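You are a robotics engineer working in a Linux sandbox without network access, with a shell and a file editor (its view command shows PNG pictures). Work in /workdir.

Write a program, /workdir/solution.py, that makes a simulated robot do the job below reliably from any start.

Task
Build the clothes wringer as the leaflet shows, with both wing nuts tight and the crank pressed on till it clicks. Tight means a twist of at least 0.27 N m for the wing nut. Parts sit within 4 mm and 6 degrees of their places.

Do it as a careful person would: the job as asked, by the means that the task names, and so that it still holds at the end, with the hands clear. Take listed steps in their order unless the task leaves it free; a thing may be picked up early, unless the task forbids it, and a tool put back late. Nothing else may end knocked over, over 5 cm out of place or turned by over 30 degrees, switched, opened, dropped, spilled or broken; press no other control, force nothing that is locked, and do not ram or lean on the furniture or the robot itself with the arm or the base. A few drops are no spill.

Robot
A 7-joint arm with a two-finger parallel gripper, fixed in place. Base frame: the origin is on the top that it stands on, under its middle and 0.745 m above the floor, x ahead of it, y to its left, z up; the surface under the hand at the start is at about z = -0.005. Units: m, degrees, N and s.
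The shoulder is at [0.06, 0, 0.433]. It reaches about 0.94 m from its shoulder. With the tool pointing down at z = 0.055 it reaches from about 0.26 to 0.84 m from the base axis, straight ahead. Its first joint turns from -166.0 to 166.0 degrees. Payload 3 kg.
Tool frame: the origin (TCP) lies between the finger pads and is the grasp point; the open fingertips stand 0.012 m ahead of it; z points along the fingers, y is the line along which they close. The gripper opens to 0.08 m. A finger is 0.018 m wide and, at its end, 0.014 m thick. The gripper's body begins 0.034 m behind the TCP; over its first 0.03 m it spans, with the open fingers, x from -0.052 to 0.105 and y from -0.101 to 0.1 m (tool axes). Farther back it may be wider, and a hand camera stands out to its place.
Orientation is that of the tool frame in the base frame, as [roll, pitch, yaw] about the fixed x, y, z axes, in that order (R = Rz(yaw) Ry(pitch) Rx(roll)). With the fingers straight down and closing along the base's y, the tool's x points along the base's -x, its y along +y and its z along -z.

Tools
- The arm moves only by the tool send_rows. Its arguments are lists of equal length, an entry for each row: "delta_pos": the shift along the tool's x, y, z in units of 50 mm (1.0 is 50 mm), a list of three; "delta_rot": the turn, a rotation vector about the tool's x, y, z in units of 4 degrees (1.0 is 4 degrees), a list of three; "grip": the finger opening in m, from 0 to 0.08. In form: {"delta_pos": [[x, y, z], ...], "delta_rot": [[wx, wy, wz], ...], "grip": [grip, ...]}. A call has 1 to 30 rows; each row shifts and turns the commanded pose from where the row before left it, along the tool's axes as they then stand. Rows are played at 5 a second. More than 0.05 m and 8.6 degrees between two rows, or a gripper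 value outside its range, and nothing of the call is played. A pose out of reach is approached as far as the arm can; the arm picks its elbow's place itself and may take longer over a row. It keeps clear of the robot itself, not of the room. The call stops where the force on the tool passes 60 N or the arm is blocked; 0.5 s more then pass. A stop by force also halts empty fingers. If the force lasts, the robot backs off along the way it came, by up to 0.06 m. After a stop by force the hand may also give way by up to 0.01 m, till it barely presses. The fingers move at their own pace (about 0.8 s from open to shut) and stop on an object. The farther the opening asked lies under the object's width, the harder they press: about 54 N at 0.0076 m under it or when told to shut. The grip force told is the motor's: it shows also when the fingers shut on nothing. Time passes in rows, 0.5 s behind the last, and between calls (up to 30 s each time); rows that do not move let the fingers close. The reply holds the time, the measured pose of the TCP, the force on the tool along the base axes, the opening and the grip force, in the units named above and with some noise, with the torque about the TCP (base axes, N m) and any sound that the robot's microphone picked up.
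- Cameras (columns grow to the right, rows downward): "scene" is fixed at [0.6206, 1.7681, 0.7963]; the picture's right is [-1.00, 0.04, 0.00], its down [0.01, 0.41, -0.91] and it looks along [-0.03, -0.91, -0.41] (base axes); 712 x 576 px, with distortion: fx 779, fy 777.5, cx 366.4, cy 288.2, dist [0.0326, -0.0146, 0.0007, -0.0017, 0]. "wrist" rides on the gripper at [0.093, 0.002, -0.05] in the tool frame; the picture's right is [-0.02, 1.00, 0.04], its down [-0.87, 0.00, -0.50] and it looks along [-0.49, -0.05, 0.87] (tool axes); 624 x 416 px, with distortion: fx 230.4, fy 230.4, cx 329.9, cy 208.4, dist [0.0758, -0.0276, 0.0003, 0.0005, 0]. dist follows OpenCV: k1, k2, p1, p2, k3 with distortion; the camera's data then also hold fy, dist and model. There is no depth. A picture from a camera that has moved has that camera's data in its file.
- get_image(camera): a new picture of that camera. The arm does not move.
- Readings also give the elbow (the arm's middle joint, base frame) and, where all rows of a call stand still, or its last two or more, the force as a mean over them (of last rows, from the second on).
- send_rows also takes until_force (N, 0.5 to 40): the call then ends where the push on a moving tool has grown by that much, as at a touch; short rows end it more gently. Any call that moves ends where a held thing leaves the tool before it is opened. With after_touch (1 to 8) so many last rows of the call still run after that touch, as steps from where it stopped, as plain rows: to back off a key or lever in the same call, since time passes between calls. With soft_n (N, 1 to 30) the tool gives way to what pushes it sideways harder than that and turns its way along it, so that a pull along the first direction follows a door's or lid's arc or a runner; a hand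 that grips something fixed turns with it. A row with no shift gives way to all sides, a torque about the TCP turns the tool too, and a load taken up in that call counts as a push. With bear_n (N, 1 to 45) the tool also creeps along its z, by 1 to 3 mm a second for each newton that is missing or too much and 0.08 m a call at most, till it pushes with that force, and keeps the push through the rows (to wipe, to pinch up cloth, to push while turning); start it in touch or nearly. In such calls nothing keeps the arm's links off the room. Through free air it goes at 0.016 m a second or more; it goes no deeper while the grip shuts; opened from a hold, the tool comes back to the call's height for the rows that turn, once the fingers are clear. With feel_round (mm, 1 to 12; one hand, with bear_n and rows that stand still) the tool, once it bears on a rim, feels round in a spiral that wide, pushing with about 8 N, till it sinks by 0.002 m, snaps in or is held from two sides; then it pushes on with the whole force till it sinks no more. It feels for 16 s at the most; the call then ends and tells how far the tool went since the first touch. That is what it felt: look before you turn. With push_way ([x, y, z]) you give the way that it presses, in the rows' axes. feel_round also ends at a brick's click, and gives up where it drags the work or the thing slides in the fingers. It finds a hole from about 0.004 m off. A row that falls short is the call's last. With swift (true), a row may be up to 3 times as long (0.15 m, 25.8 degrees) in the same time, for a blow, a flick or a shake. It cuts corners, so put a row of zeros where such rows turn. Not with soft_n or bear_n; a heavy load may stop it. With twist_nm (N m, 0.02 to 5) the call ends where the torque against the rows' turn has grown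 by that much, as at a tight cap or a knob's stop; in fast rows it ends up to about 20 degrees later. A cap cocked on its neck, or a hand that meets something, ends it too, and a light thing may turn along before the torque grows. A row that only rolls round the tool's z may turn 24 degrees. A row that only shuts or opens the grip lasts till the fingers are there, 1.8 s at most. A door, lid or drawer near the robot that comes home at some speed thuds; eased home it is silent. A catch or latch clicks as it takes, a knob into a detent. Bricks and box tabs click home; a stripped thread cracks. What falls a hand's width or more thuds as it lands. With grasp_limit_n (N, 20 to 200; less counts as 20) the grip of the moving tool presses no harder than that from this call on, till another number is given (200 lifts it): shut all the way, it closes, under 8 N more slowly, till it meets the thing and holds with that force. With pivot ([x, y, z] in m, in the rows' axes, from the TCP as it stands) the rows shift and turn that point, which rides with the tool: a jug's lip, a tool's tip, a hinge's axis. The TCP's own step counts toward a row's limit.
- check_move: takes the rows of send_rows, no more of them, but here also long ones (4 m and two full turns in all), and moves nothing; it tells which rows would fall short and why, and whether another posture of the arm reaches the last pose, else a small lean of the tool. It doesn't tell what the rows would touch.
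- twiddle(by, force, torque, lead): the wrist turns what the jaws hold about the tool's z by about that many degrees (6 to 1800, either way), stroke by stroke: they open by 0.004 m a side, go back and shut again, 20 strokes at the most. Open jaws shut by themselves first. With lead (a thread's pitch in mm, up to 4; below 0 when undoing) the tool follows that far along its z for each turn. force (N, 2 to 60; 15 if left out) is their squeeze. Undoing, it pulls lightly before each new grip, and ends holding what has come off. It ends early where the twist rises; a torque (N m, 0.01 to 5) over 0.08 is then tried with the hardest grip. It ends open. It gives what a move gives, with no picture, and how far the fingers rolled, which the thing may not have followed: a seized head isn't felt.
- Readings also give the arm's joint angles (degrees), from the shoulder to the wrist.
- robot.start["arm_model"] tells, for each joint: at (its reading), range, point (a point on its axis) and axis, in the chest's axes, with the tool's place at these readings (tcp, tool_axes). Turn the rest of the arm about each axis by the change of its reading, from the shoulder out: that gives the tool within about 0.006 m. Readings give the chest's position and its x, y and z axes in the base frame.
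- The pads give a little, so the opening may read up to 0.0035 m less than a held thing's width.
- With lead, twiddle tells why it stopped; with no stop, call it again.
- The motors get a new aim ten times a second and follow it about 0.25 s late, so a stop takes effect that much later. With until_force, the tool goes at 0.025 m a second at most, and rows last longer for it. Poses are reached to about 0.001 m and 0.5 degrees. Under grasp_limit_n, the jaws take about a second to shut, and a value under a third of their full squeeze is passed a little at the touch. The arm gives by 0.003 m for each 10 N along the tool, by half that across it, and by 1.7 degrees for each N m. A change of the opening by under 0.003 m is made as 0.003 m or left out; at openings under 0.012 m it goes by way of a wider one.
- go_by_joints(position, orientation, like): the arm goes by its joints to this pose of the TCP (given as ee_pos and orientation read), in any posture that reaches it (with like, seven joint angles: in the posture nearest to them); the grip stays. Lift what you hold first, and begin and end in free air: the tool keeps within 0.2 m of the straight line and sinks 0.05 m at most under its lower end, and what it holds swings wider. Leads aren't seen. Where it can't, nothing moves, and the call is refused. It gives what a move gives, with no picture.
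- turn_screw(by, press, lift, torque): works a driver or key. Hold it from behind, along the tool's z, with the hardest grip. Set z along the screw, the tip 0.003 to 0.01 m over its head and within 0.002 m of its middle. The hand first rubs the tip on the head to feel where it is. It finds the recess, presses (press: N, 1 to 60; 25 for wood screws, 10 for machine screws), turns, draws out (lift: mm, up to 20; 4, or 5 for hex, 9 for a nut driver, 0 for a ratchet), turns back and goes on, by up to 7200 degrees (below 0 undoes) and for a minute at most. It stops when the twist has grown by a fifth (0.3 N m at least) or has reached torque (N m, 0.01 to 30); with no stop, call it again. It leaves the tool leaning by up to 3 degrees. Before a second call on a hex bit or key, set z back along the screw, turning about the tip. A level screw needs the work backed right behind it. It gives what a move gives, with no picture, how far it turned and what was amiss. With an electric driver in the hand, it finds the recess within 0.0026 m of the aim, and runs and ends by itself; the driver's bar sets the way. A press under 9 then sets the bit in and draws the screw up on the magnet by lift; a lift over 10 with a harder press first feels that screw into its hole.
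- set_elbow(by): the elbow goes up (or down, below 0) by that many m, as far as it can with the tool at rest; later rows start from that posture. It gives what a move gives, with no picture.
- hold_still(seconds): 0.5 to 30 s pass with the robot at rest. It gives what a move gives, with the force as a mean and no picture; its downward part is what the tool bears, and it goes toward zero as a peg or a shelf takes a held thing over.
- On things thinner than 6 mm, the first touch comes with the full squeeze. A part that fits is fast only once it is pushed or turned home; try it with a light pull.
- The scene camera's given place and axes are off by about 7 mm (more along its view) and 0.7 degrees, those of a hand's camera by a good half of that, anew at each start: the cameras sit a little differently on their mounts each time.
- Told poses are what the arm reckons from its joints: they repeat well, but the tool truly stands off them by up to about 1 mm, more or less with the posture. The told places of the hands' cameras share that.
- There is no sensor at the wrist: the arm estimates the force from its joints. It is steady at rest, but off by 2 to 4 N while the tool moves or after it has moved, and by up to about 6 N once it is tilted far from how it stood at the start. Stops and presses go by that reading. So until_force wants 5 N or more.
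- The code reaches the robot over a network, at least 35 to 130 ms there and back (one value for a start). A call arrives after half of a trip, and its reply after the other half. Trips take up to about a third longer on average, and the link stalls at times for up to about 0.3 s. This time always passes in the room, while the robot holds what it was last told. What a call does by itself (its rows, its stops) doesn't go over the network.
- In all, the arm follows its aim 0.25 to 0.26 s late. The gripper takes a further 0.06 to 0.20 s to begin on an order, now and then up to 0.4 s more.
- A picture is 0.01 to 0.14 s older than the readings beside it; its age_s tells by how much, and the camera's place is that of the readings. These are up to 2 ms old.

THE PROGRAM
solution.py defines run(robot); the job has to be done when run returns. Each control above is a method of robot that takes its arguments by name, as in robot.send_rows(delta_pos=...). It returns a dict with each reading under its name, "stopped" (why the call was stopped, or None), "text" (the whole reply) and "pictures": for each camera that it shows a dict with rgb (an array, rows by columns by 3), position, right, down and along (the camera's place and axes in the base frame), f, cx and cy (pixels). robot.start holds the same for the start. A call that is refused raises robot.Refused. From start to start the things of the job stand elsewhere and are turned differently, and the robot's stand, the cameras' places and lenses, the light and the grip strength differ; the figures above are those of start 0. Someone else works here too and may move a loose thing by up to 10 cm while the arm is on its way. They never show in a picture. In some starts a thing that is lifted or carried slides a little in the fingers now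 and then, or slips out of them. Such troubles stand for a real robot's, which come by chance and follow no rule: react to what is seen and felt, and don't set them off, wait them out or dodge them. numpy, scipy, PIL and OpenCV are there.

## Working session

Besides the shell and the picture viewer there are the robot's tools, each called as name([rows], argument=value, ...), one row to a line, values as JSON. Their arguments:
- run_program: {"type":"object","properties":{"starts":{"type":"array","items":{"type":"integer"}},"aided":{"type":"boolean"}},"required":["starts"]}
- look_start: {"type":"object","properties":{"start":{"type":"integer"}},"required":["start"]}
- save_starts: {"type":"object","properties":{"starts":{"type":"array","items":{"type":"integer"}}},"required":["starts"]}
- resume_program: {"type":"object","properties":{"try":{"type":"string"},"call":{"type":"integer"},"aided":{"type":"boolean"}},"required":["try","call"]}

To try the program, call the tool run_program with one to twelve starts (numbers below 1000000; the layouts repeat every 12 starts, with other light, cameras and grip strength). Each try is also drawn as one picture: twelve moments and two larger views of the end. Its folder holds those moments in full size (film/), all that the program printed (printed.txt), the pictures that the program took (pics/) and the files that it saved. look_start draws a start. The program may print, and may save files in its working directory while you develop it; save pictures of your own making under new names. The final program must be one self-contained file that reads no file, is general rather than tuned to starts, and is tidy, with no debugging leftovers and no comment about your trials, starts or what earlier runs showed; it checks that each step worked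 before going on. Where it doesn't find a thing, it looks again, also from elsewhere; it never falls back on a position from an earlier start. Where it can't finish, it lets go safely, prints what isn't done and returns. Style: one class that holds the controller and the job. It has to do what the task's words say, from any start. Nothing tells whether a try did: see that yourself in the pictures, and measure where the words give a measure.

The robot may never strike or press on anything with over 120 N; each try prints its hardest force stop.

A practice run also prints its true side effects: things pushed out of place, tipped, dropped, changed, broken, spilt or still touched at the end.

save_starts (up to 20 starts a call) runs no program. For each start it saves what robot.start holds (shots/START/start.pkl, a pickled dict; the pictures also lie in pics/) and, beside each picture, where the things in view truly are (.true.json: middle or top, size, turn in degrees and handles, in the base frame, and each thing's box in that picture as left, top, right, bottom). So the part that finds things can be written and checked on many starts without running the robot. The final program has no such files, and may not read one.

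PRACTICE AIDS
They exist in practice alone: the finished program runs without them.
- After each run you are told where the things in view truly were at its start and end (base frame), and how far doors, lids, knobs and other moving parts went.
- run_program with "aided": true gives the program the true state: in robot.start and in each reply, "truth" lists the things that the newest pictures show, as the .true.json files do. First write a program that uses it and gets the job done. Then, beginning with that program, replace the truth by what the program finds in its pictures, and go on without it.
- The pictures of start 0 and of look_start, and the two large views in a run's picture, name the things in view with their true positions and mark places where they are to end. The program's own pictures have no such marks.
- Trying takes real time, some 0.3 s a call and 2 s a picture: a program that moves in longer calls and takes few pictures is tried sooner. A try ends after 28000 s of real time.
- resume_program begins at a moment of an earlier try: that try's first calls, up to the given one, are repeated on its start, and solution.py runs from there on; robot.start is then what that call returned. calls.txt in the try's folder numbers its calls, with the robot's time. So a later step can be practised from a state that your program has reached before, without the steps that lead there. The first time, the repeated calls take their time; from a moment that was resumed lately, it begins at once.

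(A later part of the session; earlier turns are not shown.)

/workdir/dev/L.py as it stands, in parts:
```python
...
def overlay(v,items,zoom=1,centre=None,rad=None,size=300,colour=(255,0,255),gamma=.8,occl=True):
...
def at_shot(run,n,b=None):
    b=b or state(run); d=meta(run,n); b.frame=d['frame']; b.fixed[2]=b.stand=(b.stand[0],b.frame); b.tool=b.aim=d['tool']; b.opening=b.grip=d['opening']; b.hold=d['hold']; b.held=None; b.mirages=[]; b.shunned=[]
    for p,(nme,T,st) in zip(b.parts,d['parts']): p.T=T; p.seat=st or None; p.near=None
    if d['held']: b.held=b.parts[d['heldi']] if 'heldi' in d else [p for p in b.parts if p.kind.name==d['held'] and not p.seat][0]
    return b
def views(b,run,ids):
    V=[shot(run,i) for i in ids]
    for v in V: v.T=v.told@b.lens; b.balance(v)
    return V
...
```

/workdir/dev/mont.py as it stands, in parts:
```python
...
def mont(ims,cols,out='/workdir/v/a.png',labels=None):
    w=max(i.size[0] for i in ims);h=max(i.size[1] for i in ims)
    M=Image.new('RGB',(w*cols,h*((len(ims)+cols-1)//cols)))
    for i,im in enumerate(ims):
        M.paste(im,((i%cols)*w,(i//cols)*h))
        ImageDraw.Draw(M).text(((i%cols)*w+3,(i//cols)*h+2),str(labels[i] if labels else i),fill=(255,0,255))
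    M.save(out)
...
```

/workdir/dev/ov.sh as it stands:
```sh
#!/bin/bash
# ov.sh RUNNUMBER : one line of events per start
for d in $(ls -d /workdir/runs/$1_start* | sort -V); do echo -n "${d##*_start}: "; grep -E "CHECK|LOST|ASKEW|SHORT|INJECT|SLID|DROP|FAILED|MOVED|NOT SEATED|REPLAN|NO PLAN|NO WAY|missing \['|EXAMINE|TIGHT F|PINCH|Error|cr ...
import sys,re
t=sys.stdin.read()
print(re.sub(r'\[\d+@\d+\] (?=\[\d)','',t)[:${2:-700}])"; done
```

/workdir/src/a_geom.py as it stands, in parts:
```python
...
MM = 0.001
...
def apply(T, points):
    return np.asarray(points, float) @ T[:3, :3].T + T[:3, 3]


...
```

run_program(starts=[36,37,38,39,40,41,42,43,44,45,46,47], aided=true)

```text
start 36: the program ran to its end; ended at 1514 s after 761 calls; force stops 1, the hardest at 60 N; side effects: none; picture: runs/031_start36/film.png
truly, at the start (base frame, m): drip pan middle [0.707, 0.144, 0.015], turned 120.0 degrees; drive roller middle [0.678, -0.04, 0.027], turned -55.0 degrees; top roller middle [0.73, -0.097, 0.027], turned -55.0 degrees; top bar middle [0.868, -0.185, 0.017], turned 43.0 degrees; feed shelf middle [0.58, 0.323, 0.016], turned -60.0 degrees; bearing fork middle [0.291, 0.291, 0.035], turned -57.0 degrees; pressure block middle [0.298, 0.205, 0.007], turned 39.0 degrees; coil spring middle [0.249, 0.446, 0.005], turned 77.0 degrees; cloth guide middle [0.535, 0.442, 0.016], turned 93.0 degrees; steel washer middle [0.375, 0.459, 0.014], turned -73.0 degrees; bearing fork middle [0.237, 0.334, 0.035], turned -123.0 degrees; pressure block middle [0.353, 0.33, 0.017], turned 44.0 degrees; coil spring middle [0.303, 0.425, 0.015], turned -110.0 degrees; cloth guide middle [0.415, 0.338, 0.016], turned 105.0 degrees; steel washer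 middle [0.439, 0.496, 0.014], turned -51.0 degrees; wringer crank middle [0.538, 0.262, 0.014], turned -54.0 degrees
truly, at the end (base frame, m): drip pan middle [0.519, 0.088, 0.026], turned -55.0 degrees; drive roller middle [0.515, 0.094, 0.064], turned 35.0 degrees; top roller middle [0.521, 0.087, 0.102], turned 35.0 degrees; top bar middle [0.519, 0.09, 0.158], turned 125.0 degrees; feed shelf middle [0.562, 0.119, 0.074], turned -55.0 degrees; bearing fork middle [0.46, 0.173, 0.077], turned 125.0 degrees; pressure block middle [0.579, 0.004, 0.12], turned 125.0 degrees; coil spring middle [0.461, 0.174, 0.133], turned 55.0 degrees; cloth guide middle [0.524, 0.174, 0.09], turned 86.0 degrees; steel washer middle [0.561, -0.008, 0.157], turned -156.0 degrees; bearing fork middle [0.578, 0.003, 0.077], turned 125.0 degrees; pressure block middle [0.46, 0.173, 0.12], turned -55.0 degrees; coil spring middle [0.579, 0.004, 0.133], turned 148.0 degrees; cloth guide middle [0.6, 0.064, 0.09], turned 76.0 degrees; steel washer middle [0.478, 0.186, 0.157], turned -145.0 degrees; wringer crank middle [0.432, 0.213, 0.046], turned -144.0 degrees

start 37: the program ran to its end; ended at 1219 s after 642 calls; force stops 0; side effects: none; picture: runs/031_start37/film.png
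truly, at the start (base frame, m): drip pan middle [0.791, 0.096, 0.017], turned 123.0 degrees; drive roller middle [0.809, -0.142, 0.029], turned -49.0 degrees; top roller middle [0.753, -0.092, 0.029], turned -49.0 degrees; top bar middle [0.884, -0.198, 0.028], turned -148.0 degrees; feed shelf middle [0.609, 0.251, 0.019], turned -68.0 degrees; bearing fork middle [0.351, 0.234, 0.036], turned -90.0 degrees; pressure block middle [0.437, 0.164, 0.019], turned 44.0 degrees; coil spring middle [0.346, 0.379, 0.008], turned 106.0 degrees; cloth guide middle [0.483, 0.279, 0.018], turned 167.0 degrees; steel washer middle [0.41, 0.352, 0.016], turned 131.0 degrees; bearing fork middle [0.57, 0.385, 0.027], turned 77.0 degrees; pressure block middle [0.46, 0.232, 0.019], turned 0.0 degrees; coil spring middle [0.326, 0.418, 0.008], turned 64.0 degrees; cloth guide middle [0.641, 0.314, 0.007], turned -54.0 degrees; steel washer middle [0.461, 0.402, 0.016], turned -35.0 degrees; wringer crank middle [0.566, 0.184, 0.016], turned 18.0 degrees
truly, at the end (base frame, m): drip pan middle [0.585, 0.014, 0.028], turned -49.0 degrees; drive roller middle [0.58, 0.019, 0.064], turned 41.0 degrees; top roller middle [0.586, 0.014, 0.101], turned 41.0 degrees; top bar middle [0.585, 0.014, 0.156], turned -49.0 degrees; feed shelf middle [0.624, 0.047, 0.074], turned -49.0 degrees; bearing fork middle [0.652, -0.062, 0.077], turned -49.0 degrees; pressure block middle [0.651, -0.062, 0.119], turned 131.0 degrees; coil spring middle [0.652, -0.061, 0.131], turned 97.0 degrees; cloth guide middle [0.581, 0.096, 0.089], turned 170.0 degrees; steel washer middle [0.635, -0.075, 0.155], turned 34.0 degrees; bearing fork middle [0.52, 0.089, 0.077], turned -49.0 degrees; pressure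 block middle [0.519, 0.088, 0.119], turned -49.0 degrees; coil spring middle [0.52, 0.088, 0.131], turned 47.0 degrees; cloth guide middle [0.666, -0.001, 0.089], turned 34.0 degrees; steel washer middle [0.535, 0.102, 0.155], turned 49.0 degrees; wringer crank middle [0.488, 0.125, 0.047], turned -138.0 degrees

start 38: the program ran to its end; ended at 1397 s after 736 calls; force stops 0; side effects: none; picture: runs/031_start38/film.png
truly, at the start (base frame, m): drip pan middle [0.697, 0.041, 0.012], turned -57.0 degrees; drive roller middle [0.723, -0.204, 0.024], turned -57.0 degrees; top roller middle [0.673, -0.144, 0.024], turned -57.0 degrees; top bar middle [0.781, -0.35, 0.012], turned 33.0 degrees; feed shelf middle [0.583, 0.218, 0.013], turned -57.0 degrees; bearing fork middle [0.453, 0.283, 0.032], turned 17.0 degrees; pressure block middle [0.392, 0.217, 0.014], turned 90.0 degrees; coil spring middle [0.342, 0.333, 0.012], turned -67.0 degrees; cloth guide middle [0.44, 0.184, 0.013], turned -38.0 degrees; steel washer middle [0.383, 0.368, 0.01], turned -39.0 degrees; bearing fork middle [0.218, 0.206, 0.003], turned 87.0 degrees; pressure block middle [0.308, 0.199, 0.014], turned 63.0 degrees; coil spring middle [0.283, 0.316, 0.012], turned -168.0 degrees; cloth guide middle [0.532, 0.359, 0.013], turned -2.0 degrees; steel washer middle [0.45, 0.412, 0.01], turned 147.0 degrees; wringer crank middle [0.633, 0.27, 0.006], turned 116.0 degrees
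truly, at the end (base frame, m): drip pan middle [0.516, -0.009, 0.023], turned -57.0 degrees; drive roller middle [0.512, -0.002, 0.061], turned 33.0 degrees; top roller middle [0.517, -0.011, 0.099], turned -147.0 degrees; top bar middle [0.516, -0.009, 0.157], turned 123.0 degrees; feed shelf middle [0.561, 0.02, 0.071], turned -57.0 degrees; bearing fork middle [0.46, 0.078, 0.074], turned 123.0 degrees; pressure block middle [0.46, 0.078, 0.117], turned 123.0 degrees; coil spring middle [0.46, 0.078, 0.131], turned -81.0 degrees; cloth guide middle [0.598, -0.037, 0.087], turned -41.0 degrees; steel washer middle [0.478, 0.09, 0.155], turned -66.0 degrees; bearing fork middle [0.573, -0.097, 0.074], turned 123.0 degrees; pressure block middle [0.573, -0.096, 0.117], turned 123.0 degrees; cloth guide middle [0.524, 0.076, 0.087], turned 13.0 degrees; steel washer middle [0.555, -0.107, 0.155], turned 59.0 degrees; wringer crank middle [0.432, 0.12, 0.043], turned -146.0 degrees; wing nut middle [0.478, 0.09, 0.167], turned -84.0 degrees

start 39: the program ran to its end; ended at 1343 s after 723 calls; force stops 0; side effects: none; picture: runs/031_start39/film.png
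truly, at the start (base frame, m): drip pan middle [0.624, 0.22, 0.011], turned -44.0 degrees; drive roller middle [0.71, -0.005, 0.024], turned 137.0 degrees; top roller middle [0.647, 0.04, 0.024], turned 137.0 degrees; top bar middle [0.867, -0.046, 0.015], turned -123.0 degrees; feed shelf middle [0.469, 0.383, 0.013], turned -32.0 degrees; bearing fork middle [0.328, 0.325, 0.031], turned 83.0 degrees; pressure block middle [0.227, 0.255, 0.013], turned 176.0 degrees; coil spring middle [0.179, 0.47, 0.001], turned -172.0 degrees; cloth guide middle [0.151, 0.297, 0.012], turned -6.0 degrees; steel washer middle [0.24, 0.461, 0.01], turned -51.0 degrees; bearing fork middle [0.303, 0.265, 0.031], turned -58.0 degrees; pressure block middle [0.368, 0.376, 0.013], turned 48.0 degrees; coil spring middle [0.131, 0.454, 0.001], turned 1.0 degrees; cloth guide middle [0.166, 0.341, 0.012], turned 123.0 degrees; steel washer middle [0.296, 0.52, 0.01], turned -59.0 degrees; wringer crank middle [0.464, 0.293, 0.01], turned 54.0 degrees
truly, at the end (base frame, m): drip pan middle [0.462, 0.132, 0.023], turned -43.0 degrees; drive roller middle [0.454, 0.139, 0.06], turned 47.0 degrees; top roller middle [0.462, 0.133, 0.098], turned 47.0 degrees; top bar middle [0.461, 0.133, 0.156], turned -43.0 degrees; feed shelf middle [0.495, 0.17, 0.096], turned -41.0 degrees; bearing fork middle [0.385, 0.203, 0.074], turned -43.0 degrees; pressure block middle [0.538, 0.063, 0.117], turned 137.0 degrees; coil spring middle [0.385, 0.204, 0.13], turned 160.0 degrees; cloth guide middle [0.151, 0.297, 0.012], turned -6.0 degrees; steel washer middle [0.524, 0.047, 0.154], turned -156.0 degrees; bearing fork middle [0.539, 0.062, 0.074], turned 137.0 degrees; pressure block middle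 [0.385, 0.204, 0.117], turned -43.0 degrees; cloth guide middle [0.166, 0.342, 0.012], turned 123.0 degrees; steel washer middle [0.399, 0.219, 0.154], turned -96.0 degrees; wringer crank middle [0.464, 0.293, 0.01], turned 54.0 degrees; wing nut middle [0.523, 0.047, 0.166], turned -104.0 degrees
FAILED 14 shelf

start 40: the program ran to its end; ended at 1283 s after 666 calls; force stops 0; side effects: none; picture: runs/031_start40/film.png
truly, at the start (base frame, m): drip pan middle [0.624, 0.358, 0.011], turned -34.0 degrees; drive roller middle [0.744, 0.156, 0.024], turned -35.0 degrees; top roller middle [0.673, 0.193, 0.024], turned -35.0 degrees; top bar middle [0.866, 0.082, 0.017], turned 63.0 degrees; feed shelf middle [0.424, 0.504, 0.013], turned 148.0 degrees; bearing fork middle [0.19, 0.342, 0.032], turned -45.0 degrees; pressure block middle [0.313, 0.453, 0.013], turned 85.0 degrees; coil spring middle [0.125, 0.531, 0.001], turned 87.0 degrees; cloth guide middle [0.328, 0.509, 0.012], turned 125.0 degrees; steel washer middle [0.203, 0.573, 0.01], turned 146.0 degrees; bearing fork middle [0.201, 0.417, 0.032], turned 38.0 degrees; pressure block middle [0.374, 0.608, 0.013], turned -74.0 degrees; coil spring middle [0.174, 0.527, 0.011], turned -114.0 degrees; cloth guide middle [0.241, 0.392, 0.012], turned 71.0 degrees; steel washer middle [0.249, 0.642, 0.01], turned 143.0 degrees; wringer crank middle [0.388, 0.459, 0.034], turned 145.0 degrees
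truly, at the end (base frame, m): drip pan middle [0.471, 0.262, 0.023], turned -35.0 degrees; drive roller middle [0.465, 0.266, 0.062], turned 55.0 degrees; top roller middle [0.473, 0.262, 0.101], turned 55.0 degrees; top bar middle [0.472, 0.261, 0.16], turned -35.0 degrees; feed shelf middle [0.502, 0.306, 0.072], turned 145.0 degrees; bearing fork middle [0.56, 0.2, 0.076], turned -35.0 degrees; pressure block middle [0.56, 0.2, 0.12], turned -35.0 degrees; coil spring middle [0.561, 0.2, 0.134], turned -5.0 degrees; cloth guide middle [0.56, 0.267, 0.089], turned 101.0 degrees; steel washer middle [0.547, 0.182, 0.159], turned -128.0 degrees; bearing fork middle [0.385, 0.323, 0.076], turned 145.0 degrees; pressure block middle [0.383, 0.323, 0.12], turned 145.0 degrees; coil spring middle [0.383, 0.323, 0.134], turned -71.0 degrees; cloth guide middle [0.446, 0.346, 0.089], turned 62.0 degrees; steel washer middle [0.397, 0.341, 0.159], turned -129.0 degrees; wringer crank middle [0.342, 0.352, 0.043], turned -115.0 degrees

start 41: the program ran to its end; ended at 1192 s after 638 calls; force stops 0; side effects: none; picture: runs/031_start41/film.png
truly, at the start (base frame, m): drip pan middle [0.746, 0.126, 0.016], turned -56.0 degrees; drive roller middle [0.788, -0.122, 0.028], turned -52.0 degrees; top roller middle [0.734, -0.067, 0.028], turned 128.0 degrees; top bar middle [0.805, -0.209, 0.027], turned 47.0 degrees; feed shelf middle [0.618, 0.288, 0.017], turned 144.0 degrees; bearing fork middle [0.497, 0.283, 0.035], turned 16.0 degrees; pressure block middle [0.405, 0.2, 0.018], turned 76.0 degrees; coil spring middle [0.305, 0.45, 0.007], turned 22.0 degrees; cloth guide middle [0.498, 0.374, 0.017], turned 35.0 degrees; steel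 washer middle [0.418, 0.404, 0.015], turned 113.0 degrees; bearing fork middle [0.417, 0.319, 0.035], turned -66.0 degrees; pressure block middle [0.576, 0.386, 0.018], turned 170.0 degrees; coil spring middle [0.333, 0.408, 0.007], turned -94.0 degrees; cloth guide middle [0.332, 0.23, 0.017], turned 146.0 degrees; steel washer middle [0.474, 0.453, 0.015], turned -47.0 degrees; wringer crank middle [0.595, 0.225, 0.015], turned 151.0 degrees
truly, at the end (base frame, m): drip pan middle [0.572, 0.048, 0.027], turned 128.0 degrees; drive roller middle [0.566, 0.054, 0.064], turned 38.0 degrees; top roller middle [0.572, 0.047, 0.101], turned -142.0 degrees; top bar middle [0.571, 0.05, 0.157], turned 128.0 degrees; feed shelf middle [0.612, 0.081, 0.074], turned 128.0 degrees; bearing fork middle [0.508, 0.128, 0.077], turned 128.0 degrees; pressure block middle [0.633, -0.031, 0.119], turned 128.0 degrees; coil spring middle [0.508, 0.129, 0.132], turned 75.0 degrees; cloth guide middle [0.652, 0.029, 0.089], turned 26.0 degrees; steel washer middle [0.617, -0.043, 0.155], turned -149.0 degrees; bearing fork middle [0.634, -0.031, 0.077], turned -52.0 degrees; pressure block middle [0.508, 0.128, 0.119], turned 128.0 degrees; coil spring middle [0.633, -0.031, 0.132], turned -166.0 degrees; cloth guide middle [0.571, 0.132, 0.089], turned 142.0 degrees; steel washer middle [0.524, 0.141, 0.155], turned 47.0 degrees; wringer crank middle [0.477, 0.165, 0.046], turned -141.0 degrees

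start 42: the program ran to its end; ended at 1586 s after 847 calls; force stops 0; side effects: none; picture: runs/031_start42/film.png
truly, at the start (base frame, m): drip pan middle [0.614, 0.277, 0.019], turned -30.0 degrees; drive roller middle [0.741, 0.07, 0.032], turned -33.0 degrees; top roller middle [0.671, 0.105, 0.032], turned -33.0 degrees; top bar middle [0.821, -0.038, 0.029], turned -106.0 degrees; feed shelf middle [0.421, 0.393, 0.021], turned -32.0 degrees; bearing fork middle [0.272, 0.286, 0.039], turned 98.0 degrees; pressure block middle [0.331, 0.556, 0.016], turned 180.0 degrees; coil spring middle [0.127, 0.451, 0.009], turned 1.0 degrees; cloth guide middle [0.205, 0.344, 0.02], turned 125.0 degrees; steel washer middle [0.203, 0.466, 0.018], turned -11.0 degrees; bearing fork middle [0.3, 0.332, 0.039], turned 71.0 degrees; pressure block middle [0.204, 0.238, 0.021], turned -110.0 degrees; coil spring middle [0.067, 0.343, 0.009], turned 157.0 degrees; cloth guide middle [0.29, 0.478, 0.02], turned 31.0 degrees; steel washer middle [0.241, 0.529, 0.018], turned 147.0 degrees; wringer crank middle [0.18, 0.546, 0.013], turned -171.0 degrees
truly, at the end (base frame, m): drip pan middle [0.47, 0.167, 0.031], turned -34.0 degrees; drive roller middle [0.464, 0.171, 0.069], turned 56.0 degrees; top roller middle [0.47, 0.168, 0.107], turned -124.0 degrees; top bar middle [0.471, 0.168, 0.166], turned -34.0 degrees; feed shelf middle [0.501, 0.212, 0.079], turned -34.0 degrees; bearing fork middle [0.559, 0.108, 0.082], turned 146.0 degrees; pressure block middle [0.382, 0.225, 0.126], turned 146.0 degrees; coil spring middle [0.382, 0.226, 0.14], turned -16.0 degrees; cloth guide middle [0.557, 0.174, 0.095], turned 102.0 degrees;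 steel washer middle [0.394, 0.244, 0.164], turned -43.0 degrees; bearing fork middle [0.383, 0.226, 0.082], turned 146.0 degrees; pressure block middle [0.559, 0.109, 0.126], turned 146.0 degrees; coil spring middle [0.558, 0.109, 0.14], turned 91.0 degrees; cloth guide middle [0.443, 0.249, 0.095], turned 27.0 degrees; steel washer middle [0.547, 0.091, 0.164], turned -102.0 degrees; wringer crank middle [0.34, 0.253, 0.051], turned -124.0 degrees

start 43: the program ran to its end; ended at 663 s after 350 calls; force stops 0; side effects: none; picture: runs/031_start43/film.png
truly, at the start (base frame, m): drip pan middle [0.501, -0.464, 0.017], turned -94.0 degrees; drive roller middle [0.365, -0.639, 0.029], turned 81.0 degrees; top roller middle [0.368, -0.564, 0.029], turned 81.0 degrees; top bar middle [0.279, -0.807, 0.018], turned 40.0 degrees; feed shelf middle [0.526, -0.255, 0.019], turned -98.0 degrees; bearing fork middle [0.239, -0.088, 0.01], turned -149.0 degrees; pressure block middle [0.438, -0.126, 0.019], turned 131.0 degrees; coil spring middle [0.399, 0.035, 0.008], turned -90.0 degrees; cloth guide middle [0.295, -0.139, 0.018], turned 64.0 degrees; steel washer middle [0.491, -0.02, 0.016], turned -113.0 degrees; bearing fork middle [0.33, -0.135, 0.037], turned 111.0 degrees; pressure block middle [0.43, -0.051, 0.019], turned -6.0 degrees; coil spring middle [0.479, 0.057, 0.008], turned -19.0 degrees; cloth guide middle [0.373, 0.013, 0.018], turned -91.0 degrees; steel washer middle [0.562, -0.031, 0.016], turned 75.0 degrees; wringer crank middle [0.604, -0.245, 0.012], turned 80.0 degrees
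truly, at the end (base frame, m): drip pan middle [0.344, -0.368, 0.028], turned -99.0 degrees; drive roller middle [0.346, -0.358, 0.065], turned -9.0 degrees; top roller middle [0.344, -0.367, 0.101], turned -9.0 degrees; top bar middle [0.298, -0.867, 0.016], turned 56.0 degrees; feed shelf middle [0.526, -0.255, 0.019], turned -98.0 degrees; bearing fork middle [0.328, -0.466, 0.077], turned -99.0 degrees; pressure block middle [0.36, -0.268, 0.119], turned 81.0 degrees; coil spring middle [0.328, -0.466, 0.132], turned -104.0 degrees; cloth guide middle [0.295, -0.139, 0.018], turned 64.0 degrees; steel washer middle [0.491, -0.02, 0.016], turned -113.0 degrees; bearing fork middle [0.36, -0.269, 0.077], turned 81.0 degrees; pressure block middle [0.328, -0.466, 0.119], turned 81.0 degrees; coil spring middle [0.36, -0.269, 0.132], turned -33.0 degrees; cloth guide middle [0.373, 0.013, 0.018], turned -91.0 degrees; steel washer middle [0.562, -0.031, 0.016], turned 75.0 degrees; wringer crank middle [0.604, -0.245, 0.012], turned 80.0 degrees
FAILED 9 bar

start 44: the program ran to its end; ended at 1297 s after 649 calls; force stops 0; side effects: none; picture: runs/031_start44/film.png
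truly, at the start (base frame, m): drip pan middle [0.71, 0.178, 0.014], turned 134.0 degrees; drive roller middle [0.755, -0.067, 0.026], turned 130.0 degrees; top roller middle [0.699, -0.015, 0.026], turned 130.0 degrees; top bar middle [0.901, -0.091, 0.022], turned 25.0 degrees; feed shelf middle [0.587, 0.323, 0.015], turned 129.0 degrees; bearing fork middle [0.284, 0.328, 0.033], turned -8.0 degrees; pressure block middle [0.322, 0.22, 0.015], turned -176.0 degrees; coil spring middle [0.327, 0.418, 0.014], turned -29.0 degrees; cloth guide middle [0.567, 0.42, 0.005], turned 69.0 degrees; steel washer middle [0.364, 0.445, 0.012], turned 130.0 degrees; bearing fork middle [0.383, 0.259, 0.033], turned 106.0 degrees; pressure block middle [0.444, 0.339, 0.015], turned 156.0 degrees; coil spring middle [0.266, 0.469, 0.004], turned 166.0 degrees; cloth guide middle [0.432, 0.444, 0.015], turned -35.0 degrees; steel washer middle [0.417, 0.493, 0.012], turned -40.0 degrees; wringer crank middle [0.506, 0.298, 0.035], turned 130.0 degrees
truly, at the end (base frame, m): drip pan middle [0.533, 0.097, 0.025], turned 130.0 degrees; drive roller middle [0.528, 0.103, 0.061], turned 40.0 degrees; top roller middle [0.534, 0.097, 0.098], turned -140.0 degrees; top bar middle [0.533, 0.097, 0.154], turned 130.0 degrees; feed shelf middle [0.572, 0.13, 0.071], turned 130.0 degrees; bearing fork middle [0.469, 0.175, 0.074], turned 130.0 degrees; pressure block middle [0.598, 0.019, 0.116], turned 130.0 degrees; coil spring middle [0.599, 0.019, 0.129], turned -41.0 degrees; cloth guide middle [0.614, 0.08, 0.087], turned 81.0 degrees; steel washer middle [0.483, 0.188, 0.153], turned 94.0 degrees; bearing fork middle [0.598, 0.019, 0.074], turned -50.0 degrees; pressure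 block middle [0.468, 0.174, 0.116], turned 130.0 degrees; coil spring middle [0.468, 0.175, 0.129], turned 145.0 degrees; cloth guide middle [0.531, 0.18, 0.087], turned -37.0 degrees; steel washer middle [0.582, 0.006, 0.153], turned 59.0 degrees; wringer crank middle [0.437, 0.212, 0.044], turned 39.0 degrees

start 45: the program ran to its end; ended at 1410 s after 733 calls; force stops 0; side effects: none; picture: runs/031_start45/film.png
truly, at the start (base frame, m): drip pan middle [0.636, 0.405, 0.02], turned -33.0 degrees; drive roller middle [0.759, 0.176, 0.033], turned -33.0 degrees; top roller middle [0.686, 0.211, 0.033], turned 147.0 degrees; top bar middle [0.877, 0.069, 0.024], turned -69.0 degrees; feed shelf middle [0.445, 0.499, 0.022], turned -36.0 degrees; bearing fork middle [0.279, 0.471, 0.04], turned 154.0 degrees; pressure block middle [0.335, 0.427, 0.022], turned -93.0 degrees; coil spring middle [0.15, 0.484, 0.02], turned 63.0 degrees; cloth guide middle [0.355, 0.655, 0.011], turned 150.0 degrees; steel washer middle [0.214, 0.558, 0.019], turned -37.0 degrees; bearing fork middle [0.121, 0.403, 0.04], turned -83.0 degrees; pressure block middle [0.227, 0.365, 0.022], turned -29.0 degrees; coil spring middle [0.162, 0.513, 0.02], turned -41.0 degrees; cloth guide middle [0.293, 0.365, 0.021], turned -175.0 degrees; steel washer middle [0.248, 0.624, 0.019], turned 169.0 degrees; wringer crank middle [0.397, 0.459, 0.042], turned 147.0 degrees
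truly, at the end (base frame, m): drip pan middle [0.488, 0.269, 0.032], turned -33.0 degrees; drive roller middle [0.482, 0.272, 0.07], turned 57.0 degrees; top roller middle [0.489, 0.267, 0.108], turned -123.0 degrees; top bar middle [0.488, 0.268, 0.166], turned 147.0 degrees; feed shelf middle [0.516, 0.313, 0.08], turned -33.0 degrees; bearing fork middle [0.4, 0.325, 0.083], turned -33.0 degrees; pressure block middle [0.399, 0.324, 0.127], turned -33.0 degrees; coil spring middle [0.399, 0.324, 0.14], turned -120.0 degrees; cloth guide middle [0.459, 0.35, 0.096], turned 20.0 degrees; steel washer middle [0.411, 0.343, 0.165], turned 50.0 degrees; bearing fork middle [0.576, 0.211, 0.083], turned -33.0 degrees; pressure block middle [0.577, 0.211, 0.127], turned -33.0 degrees; cloth guide middle [0.574, 0.277, 0.096], turned 107.0 degrees; steel washer middle [0.565, 0.193, 0.165], turned -102.0 degrees; wringer crank middle [0.358, 0.352, 0.052], turned -123.0 degrees; wing nut middle [0.411, 0.343, 0.177], turned 148.0 degrees

start 46: the program ran to its end; ended at 721 s after 367 calls; force stops 0; side effects: none; picture: runs/031_start46/film.png
truly, at the start (base frame, m): drip pan middle [0.685, 0.152, 0.014], turned -45.0 degrees; drive roller middle [0.748, -0.071, 0.026], turned -47.0 degrees; top roller middle [0.69, -0.021, 0.026], turned -47.0 degrees; top bar middle [0.834, -0.203, 0.019], turned 168.0 degrees; feed shelf middle [0.54, 0.324, 0.015], turned -47.0 degrees; bearing fork middle [0.465, 0.44, 0.033], turned 76.0 degrees; pressure block middle [0.37, 0.404, 0.015], turned -70.0 degrees; coil spring middle [0.148, 0.377, 0.004], turned 17.0 degrees; cloth guide middle [0.423, 0.387, 0.014], turned 53.0 degrees; steel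 washer middle [0.324, 0.424, 0.012], turned -55.0 degrees; bearing fork middle [0.211, 0.285, 0.033], turned -50.0 degrees; pressure block middle [0.317, 0.301, 0.015], turned -151.0 degrees; coil spring middle [0.243, 0.468, 0.004], turned -148.0 degrees; cloth guide middle [0.402, 0.321, 0.014], turned 97.0 degrees; steel washer middle [0.38, 0.473, 0.012], turned 153.0 degrees; wringer crank middle [0.487, 0.253, 0.012], turned 60.0 degrees
truly, at the end (base frame, m): drip pan middle [0.515, 0.084, 0.025], turned -47.0 degrees; drive roller middle [0.51, 0.09, 0.062], turned 43.0 degrees; top roller middle [0.516, 0.084, 0.099], turned 42.0 degrees; top bar middle [0.516, 0.084, 0.155], turned -47.0 degrees; feed shelf middle [0.54, 0.324, 0.015], turned -47.0 degrees; bearing fork middle [0.447, 0.159, 0.075], turned -47.0 degrees; pressure block middle [0.447, 0.158, 0.117], turned 133.0 degrees; cloth guide middle [0.423, 0.387, 0.014], turned 53.0 degrees; steel washer middle [0.32, 0.424, 0.013], turned -137.0 degrees; bearing fork middle [0.585, 0.008, 0.075], turned -47.0 degrees; pressure block middle [0.586, 0.008, 0.117], turned 133.0 degrees; coil spring middle [0.448, 0.158, 0.13], turned -173.0 degrees; cloth guide middle [0.402, 0.321, 0.014], turned 97.0 degrees; steel washer middle [0.462, 0.172, 0.154], turned -117.0 degrees; wringer crank middle [0.487, 0.253, 0.012], turned 60.0 degrees; wing nut middle [0.454, 0.336, 0.01], turned -44.0 degrees
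FAILED 11 washer

start 47: the program ran to its end; ended at 1312 s after 691 calls; force stops 0; side effects: none; picture: runs/031_start47/film.png
truly, at the start (base frame, m): drip pan middle [0.691, 0.351, 0.017], turned -18.0 degrees; drive roller middle [0.796, 0.12, 0.029], turned -35.0 degrees; top roller middle [0.728, 0.155, 0.029], turned -35.0 degrees; top bar middle [0.887, 0.004, 0.022], turned -134.0 degrees; feed shelf middle [0.504, 0.447, 0.019], turned -40.0 degrees; bearing fork middle [0.322, 0.477, 0.037], turned 162.0 degrees; pressure block middle [0.2, 0.31, 0.013], turned -89.0 degrees; coil spring middle [0.223, 0.502, 0.008], turned 10.0 degrees; cloth guide middle [0.337, 0.313, 0.018], turned 137.0 degrees; steel washer middle [0.285, 0.513, 0.016], turned 156.0 degrees; bearing fork middle [0.358, 0.402, 0.037], turned -73.0 degrees; pressure block middle [0.45, 0.576, 0.01], turned -88.0 degrees; coil spring middle [0.187, 0.523, 0.008], turned -81.0 degrees; cloth guide middle [0.388, 0.449, 0.018], turned 70.0 degrees; steel washer middle [0.324, 0.577, 0.016], turned 151.0 degrees; wringer crank middle [0.556, 0.485, 0.013], turned -27.0 degrees
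truly, at the end (base frame, m): drip pan middle [0.538, 0.219, 0.028], turned 145.0 degrees; drive roller middle [0.531, 0.224, 0.065], turned 55.0 degrees; top roller middle [0.537, 0.218, 0.102], turned 55.0 degrees; top bar middle [0.537, 0.219, 0.159], turned 145.0 degrees; feed shelf middle [0.566, 0.262, 0.075], turned -35.0 degrees; bearing fork middle [0.453, 0.277, 0.078], turned -35.0 degrees; pressure block middle [0.62, 0.161, 0.12], turned -35.0 degrees; cloth guide middle [0.621, 0.225, 0.091], turned 98.0 degrees; steel washer middle [0.609, 0.145, 0.157], turned -120.0 degrees; bearing fork middle [0.62, 0.162, 0.078], turned -35.0 degrees; pressure block middle [0.453, 0.278, 0.12], turned 145.0 degrees; coil spring middle [0.453, 0.278, 0.134], turned -130.0 degrees; cloth guide middle [0.512, 0.3, 0.091], turned 67.0 degrees; steel washer middle [0.465, 0.295, 0.157], turned -118.0 degrees; wringer crank middle [0.413, 0.306, 0.048], turned 55.0 degrees; wing nut middle [0.609, 0.144, 0.169], turned 30.0 degrees
```

```bash
cd /workdir; bash dev/ov.sh 031 900; grep -v '\[\] pan' /tmp/tsv.txt | cut -c1-200; wc -l /tmp/tsv.txt; cat dev/ev2.sh
```

```text
36: [1@49] SLID RTTT [3@93] RFFT [8@202] DROP-spring DROP-spring [9@288] pinch-bar [12@365] SLID RTTT [13@500] EXAMINE nut 3 pinch-nut [17@701] SLID RTTF SLID RTTF [18@760] 
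37: [6@147] DROP-block [18@641] 
38: [2@68] SHORT SLID RTTF [9@241] pinch-bar [12@319] LOST nut TF [13@456] EXAMINE nut 3 pinch-nut [15@616] SLID RTTT [17@659] DROP-crank DROP-crank [18@735] 
39: [9@205] pinch-bar DROP-bar [13@410] EXAMINE nut 3 pinch-nut [14@573] NOT SEATED LOST shelf TF NO PLAN shelf NO PLAN shelf NO PLAN shelf NO PLAN shelf [18@722] 
40: [9@202] pinch-bar [13@399] LOST nut TF [18@665] 
41: [7@166] LOST spring [8@196] TF [13@396] SLID RTTF [18@637] 
42: [6@147] SLID RTTF [9@221] SLID RTTF DROP-bar [10@278] SLID RTTT RTFF DROP-washer [11@351] SLID RTTF [13@526] EXAMINE nut 3 pinch-nut TF EXAMINE nut 2 pinch-nut DROP-nut LOST nut TF [18@846] 
43: [2@68] EXAMINE fork 3 pinch-fork [9@259] pinch-bar EXAMINE bar 3 NO PLAN bar LOST bar EXAMINE bar 3 NO PLAN bar LOST bar NO PLAN bar EXAMINE bar 3 NO PLAN bar [18@349] 
44: [13@387] EXAMINE nut 3 pinch-nut ASKEW-nut [18@648] 
45: [9@203] SLID RTTF [13@420] LOST nut TF [15@628] LOST guide TF [17@685] SLID RTTT [18@732] 
46: [11@249] LOST washer TF EXAMINE washer 3 LOST washer NO PLAN washer NO PLAN washer LOST washer EXAMINE washer 3 LOST washer NO PLAN washer EXAMINE washer 3 LOST washer NO PLAN washer [18@366] 
47: [3@91] SLID RTTT [6@150] EXAMINE block 3 pinch-block [8@210] TF [9@237] pinch-bar ASKEW-bar [12@319] LOST nut TF [17@636] SLID RTTF [18@690] 
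030_start28 62 ['washer true786 old794'] pan:.95/.92 top:.86/.30 bar:.92/.49 dri:.80 she:.91 for:.85/.84 gui:.00/.89/.34 cra:.70 nut:.78/.71 blo:.68/.67/.35 was:.80/.80/.80 spr:.75/.72/.45
24 /tmp/tsv.txt
#!/bin/bash
# ev2.sh run label [n] [width] [from-pattern]: events with shot and line numbers
awk -v L="== CHECK $2 " 'index($0,L){on=1} /^  shot/{s=$2; next} /^  play|^  review|^follow|^travel.*\] False|^snug|^stroke|^press/{next} on{print NR"#"s, $0}' /workdir/runs/$1/log.txt | sed "s/\.0,/,/g; s/\.0\]/]/g; s/  */ /g; s/\[ /[/g; s/'//g; s/, /,/g; s/np.float64//g; s/array//g; s/ tilt [0-9]*//g; s/moves /m/; s/cost /c/" | sed -n "/${5:-CHECK}/,\$p" | cut -c1-${4:-150} | head -${3:-30}
```

```bash
cd /workdir && bash dev/ev2.sh 031_start39 14 22 190; echo; bash dev/ev2.sh 031_start43 9 26 190; echo; bash dev/ev2.sh 031_start46 10 36 190
```

```text
924#101 == CHECK 14 call 573 real 2482 cpu 133 sim 1099.0
925#101 plan shelf m1 c12.7 at [164.6 -189.4 7.8] up [0. -0. 1.] l12 h10 > l38 h0 drop 21 w36 G[0. -1.8 11.5] 
933#102 inspect shelf 0.85 (0.7,0.65,0.06) moved [0.4 -0.3 -0.5] 2.0 TRUE[1. -0.2 -0.8]
938#102 took shelf width 35.7 34.3 [-0.2 -0.7 0.8] 36.1
944#103 hold shelf 0.3 [0.1 0. -0.1] [-0.2 -0.1 0. ] [0.65,0.65] TRUE[0.7 0.1 -1.2] TRUE[0.6 0. -1.1]
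949#103 left 3.1 of 6.8 [0. 0. 0.] TRUE[0.7 -0.6 -0.3]
951#104 hold shelf 0.3 [0.1 0. -0.1] [-0.1 -0.1 -0. ] [0.63,0.63] TRUE[0.6 -0.5 -0.2] TRUE[0.5 -0.6 -0.1]
956#105 seen shelf 1 [0.11,0.75,0.32] [0.2 -0.4 25. ] 24.9 merit 0.52 seat TRUE[0.1 1.2 -24. ]
963#107 seen shelf 3 [0.22,0.73,0.38] [0.3 0.2 24.4] 26.0 merit 0.53 seat TRUE[0.1 1.2 -24. ]
964#107 NOT SEATED
965#107 plan shelf m1 c13.1 at [0.3 -52.7 89.6] up [0. -0.4 0.9] l40 h180 > l38 h180 drop 21 w36 G[0. 1.8 11.5] 
973#109 inspect shelf 0.6 (0.71,0.03,0.0) moved [-0.3 0.6 0.5] 4.2 TRUE[1. -0.9 0.4]
978#109 took shelf width 35.7 15.4 [-0.2 -0.6 1.7] 36.0
980#109 LOST shelf
981#109 TAKE FAILED
996#113 SEEK shelf 4 []
1040#126 SEEK shelf 13 [((0.3),([188.3,-235.7,0.7]))]
1041#126 NO PLAN shelf
1084#139 SEEK shelf 13 []
1085#139 NO PLAN shelf
1128#152 SEEK shelf 13 [((0.32),([179. ,-234.4,-6.7]))]
1129#152 NO PLAN shelf

452#64 == CHECK 9 call 259 real 1055 cpu 103 sim 506.2
453#64 plan bar m2 c19.5 at [-443. -6.5 -3.1] up [0. 0. 1.] l15 h318 > l18 h188 drop 0 w39 G[26.9 11.3 22.7] PINCH
460#66 inspect bar 0.07 (0.08,0.16,0.28) moved [6.4 0.7 2.8] 3.3 TRUE[59.3 22.7 4.8]
461#66 wider 0.71
471#69 EXAMINE bar 3
472#69 inspect bar 0.82 (0.55,0.83,0.19) moved [2.9 -2.6 -3.8] 2.7 TRUE[0.1 0.5 -0.2]
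473#69 NO PLAN bar
474#69 LOST bar
487#73 SEEK bar 4 [((0.66),([-499.8,-34.6,-4.9])),((0.66),([-499.8,-34.6,-5. ]))]
497#76 EXAMINE bar 3
498#76 inspect bar 0.83 (0.63,0.83,0.16) moved [0.2 -0.3 -0.5] 1.0 TRUE[-0.1 0.5 -0.3]
499#76 NO PLAN bar
500#76 LOST bar
513#80 SEEK bar 4 [((0.52),([-499.9,-34.5,-4.6])),((0.52),([-499.9,-34.5,-4.8]))]
561#93 SEEK bar 13 [((0.45),([-500. ,-34.5,-5.2])),((0.45),([-500. ,-34.5,-5.2]))]
562#93 NO PLAN bar
610#106 SEEK bar 13 [((0.47),([-500.2,-34.6,-5.2])),((0.47),([-500.2,-34.6,-5.2]))]
620#109 EXAMINE bar 3
621#109 inspect bar 0.82 (0.65,0.84,0.16) moved [0.5 0.2 -0.4] 0.4 TRUE[0.1 0.4 -0.5]
622#109 NO PLAN bar
623#109 == CHECK 18 call 349 real 1210 cpu 117 sim 657.9

403#60 == CHECK 10 call 230 real 1027 cpu 109 sim 462.7
404#60 plan washer m1 c6.5 at [379.5 -164.5 7.4] up [0. 0. 1.] l0 h272 > l0 h0 drop 5 w21 G[0. 0. 9.5] 
413#62 inspect washer 0.73 (0.63,0.72,0.33) moved [-0.4 0.3 -0. ] 0.0 TRUE[0.7 -1. 0.3]
418#62 took washer width 21.0 18.6 [-0.4 0.5 -0.1] 28.0
424#63 hold washer 0.5 [0. -0. -0.4] [0. 0.6 -0. ] [0.37,0.44] TRUE[0.3 -0.1 -0.8] TRUE[0.3 -0.1 -0.3]
429#63 left 0.2 of 11.3 [0. 0. 0.] TRUE[0.1 -0.6 0.5]
434#64 seen washer 1 [0.6,0.6,0.6] [-0.2 0.4 -0.2] 0.3 merit 0.66 seat TRUE[-0.1 -1.1 0.3]
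435#64 == CHECK 11 call 249 real 1073 cpu 112 sim 493.8
436#64 plan washer m1 c6.8 at [381.4 -89.6 7.4] up [0. 0. 1.] l8 h266 > l8 h180 drop 7 w21 G[1.1 0. 9.4] 
446#66 inspect washer 0.77 (0.67,0.67,0.27) moved [-0.8 0.3 0. ] 0.0 TRUE[0.9 -0.2 0.4]
451#66 took washer width 21.0 10.8 [-0.2 2.2 -0. ] 25.4
453#66 LOST washer
454#66 TAKE FAILED
473#70 SEEK washer 4 [((0.68),([136.8,-22.2,3.7])),((0.41),([140.6,-12.1,-0.5]))]
483#73 EXAMINE washer 3
484#73 inspect washer 0.11 (0.1,0.21,0.08) moved [0. 0. 0.] 0.0 TRUE[33.7 -2.4 -145.5]
485#73 LOST washer
486#73 NO PLAN washer
504#77 SEEK washer 4 [((0.23),([382.6,-87. ,7.5]))]
551#90 SEEK washer 13 [((0.3),([-336.1,-129.6,7.2]))]
552#90 NO PLAN washer
598#103 SEEK washer 13 [((0.34),([-330.2,-132.1,7.2]))]
599#103 plan washer m1 c7.7 at [-330.2 -132.1 7.2] up [-0. 0. 1.] l8 h197 > l8 h0 drop 7 w21 G[-1.1 0. 9.4] 
606#105 inspect washer 0.08 (0.1,0.2,0.23) moved [1. 0.4 -0. ] 0.0 TRUE[-432.9 -113.4 -141.8]
607#105 LOST washer
620#109 SEEK washer 4 [((0.59),([-377.8,113.4,-5.4]))]
630#112 EXAMINE washer 3
631#112 inspect washer 0.06 (0.04,0.22,0.21) moved [5.5 1.5 0.2] 1.7 TRUE[-483. 128.9 -154.5]
632#112 LOST washer
633#112 NO PLAN washer
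646#116 SEEK washer 4 [((0.61),([-279.1,-100.5,9.8])),((0.58),([-346.4,-112.5,13.2])),((0.49),([-341.5,-118.7,6.9]))]
656#119 EXAMINE washer 3
657#119 inspect washer 0.2 (0.15,0.31,0.14) moved [0. 0. 0.] 0.0 TRUE[-381.5 -81.7 -139.6]
658#119 LOST washer
659#119 NO PLAN washer
660#119 == CHECK 18 call 366 real 1315 cpu 139 sim 716.3
```

```bash
cd /workdir && sed -n 944,956p runs/031_start39/log.txt | cut -c1-190; echo; sed -n 446,453p runs/031_start46/log.txt | cut -c1-190; cat dev/tiles.py; cat dev/mont.py; cd dev; cat > e1.py <<'E'
from L import *
ims=[]
b=at_shot('031_start46',66)
c=apply(b.frame,np.array([381,-89,7])*MM)
for v in views(b,'031_start46',[65,66,67,68,69,70,74,75]): ims.append(overlay(v,[],centre=c,rad=.04,size=240))
b=at_shot('031_start39',105)
c=apply(b.frame,np.array([0,-52,85])*MM)
for v in views(b,'031_start39',[104,105,106,107]): ims.append(overlay(v,[],centre=c,rad=.12,size=240))
mont(ims,4)
E
python e1.py
```

```text
hold shelf 0.3 [ 0.1  0.  -0.1] [-0.2 -0.1  0. ] [0.65, 0.65] TRUE[ 0.7  0.1 -1.2] tilt 25 TRUE[ 0.6  0.  -1.1] tilt 25
  play 3  at [ -0.5 -60.1 109.6] err [ 0.2 -0.4  0. ] 0.25 [-1.7, 2.1, -3.9] open 0.0343 q [44.0, 42.0, -18.0, 111.0, -0.0, 64.0, -111.0] 
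  play 2  at [ -0.4 -60.  106.6] err [ 0.5 -0.4  0.2] 0.31 [-1.9, 0.2, -2.4] open 0.0343 q [44.0, 42.0, -18.0, 111.0, -0.0, 64.0, -111.0] 
  play 7 {'until_force': 7} at [  0.5 -59.9  99.7] err [0.1 0.1 3.3] 0.48 [-1.5, 1.3, -0.8] open 0.0343 q [44.0, 43.0, -18.0, 111.0, -0.0, 64.0, -110.0] stopped in row 7: the force on the to
  play 3 {'until_force': 9} at [  0.5 -59.9  99.7] err [-0.4  0.5  3.1] 0.19 [-1.7, 1.3, -0.5] open 0.0343 q [44.0, 43.0, -18.0, 111.0, -0.0, 64.0, -110.0] stopped in row 3: the force on the
left 3.1 of 6.8 [0. 0. 0.] TRUE[ 0.7 -0.6 -0.3] tilt 25
  shot 104 call 590 real 2522 cpu 135 sim 1126.1
hold shelf 0.3 [ 0.1  0.  -0.1] [-0.1 -0.1 -0. ] [0.63, 0.63] TRUE[ 0.6 -0.5 -0.2] tilt 25 TRUE[ 0.5 -0.6 -0.1] tilt 25
  play 2  at [  0.5 -59.8  99.6] err [-0.1  0.  -0.1] 0.1 [-1.6, 1.4, -1.0] open 0.0403 q [44.0, 43.0, -18.0, 111.0, -0.0, 64.0, -110.0] 
  play 9  at [  0.6 -79.1 123.2] err [ 0.3  0.5 -0.1] 0.1 [0.4, 1.4, -2.5] open 0.0403 q [44.0, 42.0, -18.0, 108.0, -1.0, 68.0, -110.0] 
  shot 105 call 593 real 2527 cpu 135 sim 1129.7
follow 1 0.38 0.4 [ 0.6  0.1 -0. ] 0.05
seen shelf 1 [0.11, 0.75, 0.32] [ 0.2 -0.4 25. ] 24.9 merit 0.52 seat TRUE[  0.1   1.2 -24. ] tilt 25

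inspect washer 0.77 (0.67, 0.67, 0.27) moved [-0.8  0.3  0. ] 0.0 TRUE[ 0.9 -0.2  0.4] tilt 0
  play 2  at [382.1 -91.   30.3] err [ 0.1  0.5 -0.1] 0.29 [-0.2, 0.4, 1.9] open 0.0327 q [26.0, 49.0, 26.0, 121.0, -42.0, 28.0, 46.0] 
  play 6 {'until_force': 9} at [381.5 -90.4  19.8] err [ 0.5  0.1 -0.2] 0.3 [0.5, -1.0, 2.1] open 0.0327 q [27.0, 50.0, 24.0, 121.0, -44.0, 26.0, 47.0] 
  play 2 {'until_force': 9} at [382.7 -90.5  17. ] err [ 0.1  0.7 -0.1] 0.23 [-0.6, -0.7, 1.3] open 0.0327 q [27.0, 51.0, 24.0, 120.0, -43.0, 26.0, 47.0] 
  play 2 {'grasp_limit_n': 30} at [379.9 -90.1  16.9] err [ 1.7 -1.7 -0.2] 0.72 [3.7, -5.0, 2.6] open 0.0108 q [27.0, 51.0, 24.0, 120.0, -43.0, 27.0, 46.0] 
took washer width 21.0 10.8 [-0.2  2.2 -0. ] 25.4
  play 2  at [379.8 -90.   16.8] err [ 1.7 -1.8 -0.3] 0.71 [-0.1, -1.1, 1.1] open 0.0327 q [27.0, 51.0, 24.0, 120.0, -43.0, 27.0, 46.0] 
LOST washer
import sys,glob
sys.path.insert(0,'/workdir/dev')
from PIL import Image
run=sys.argv[1]; a=int(sys.argv[2]) if len(sys.argv)>2 else 0; b=int(sys.argv[3]) if len(sys.argv)>3 else 9999; sz=int(sys.argv[4]) if len(sys.argv)>4 else 160
F=[f for f in sorted(glob.glob(f'/workdir/runs/{run}/tiles/*.png')) if a<=int(f[-7:-4])<=b]
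n=min(len(F),1280//sz); im=Image.new('RGB',(n*sz,-(-len(F)//n)*sz))
for i,f in enumerate(F): im.paste(Image.open(f).resize((sz,sz),Image.LANCZOS),(i%n*sz,i//n*sz))
im.save('/workdir/v/a.png')
import sys,pickle
from PIL import Image, ImageDraw
def mont(ims,cols,out='/workdir/v/a.png',labels=None):
    w=max(i.size[0] for i in ims);h=max(i.size[1] for i in ims)
    M=Image.new('RGB',(w*cols,h*((len(ims)+cols-1)//cols)))
    for i,im in enumerate(ims):
        M.paste(im,((i%cols)*w,(i//cols)*h))
        ImageDraw.Draw(M).text(((i%cols)*w+3,(i//cols)*h+2),str(labels[i] if labels else i),fill=(255,0,255))
    M.save(out)
if __name__=='__main__':
    S=pickle.load(open(f'runs/{sys.argv[1]}/shots.pkl','rb'))
    idx=list(eval(sys.argv[2]))
    mont([Image.fromarray(S[i]['pic']['rgb']).rotate(180 if S[i]['cam']=='wrist' else 0) for i in idx],int(sys.argv[3]),labels=idx)
```

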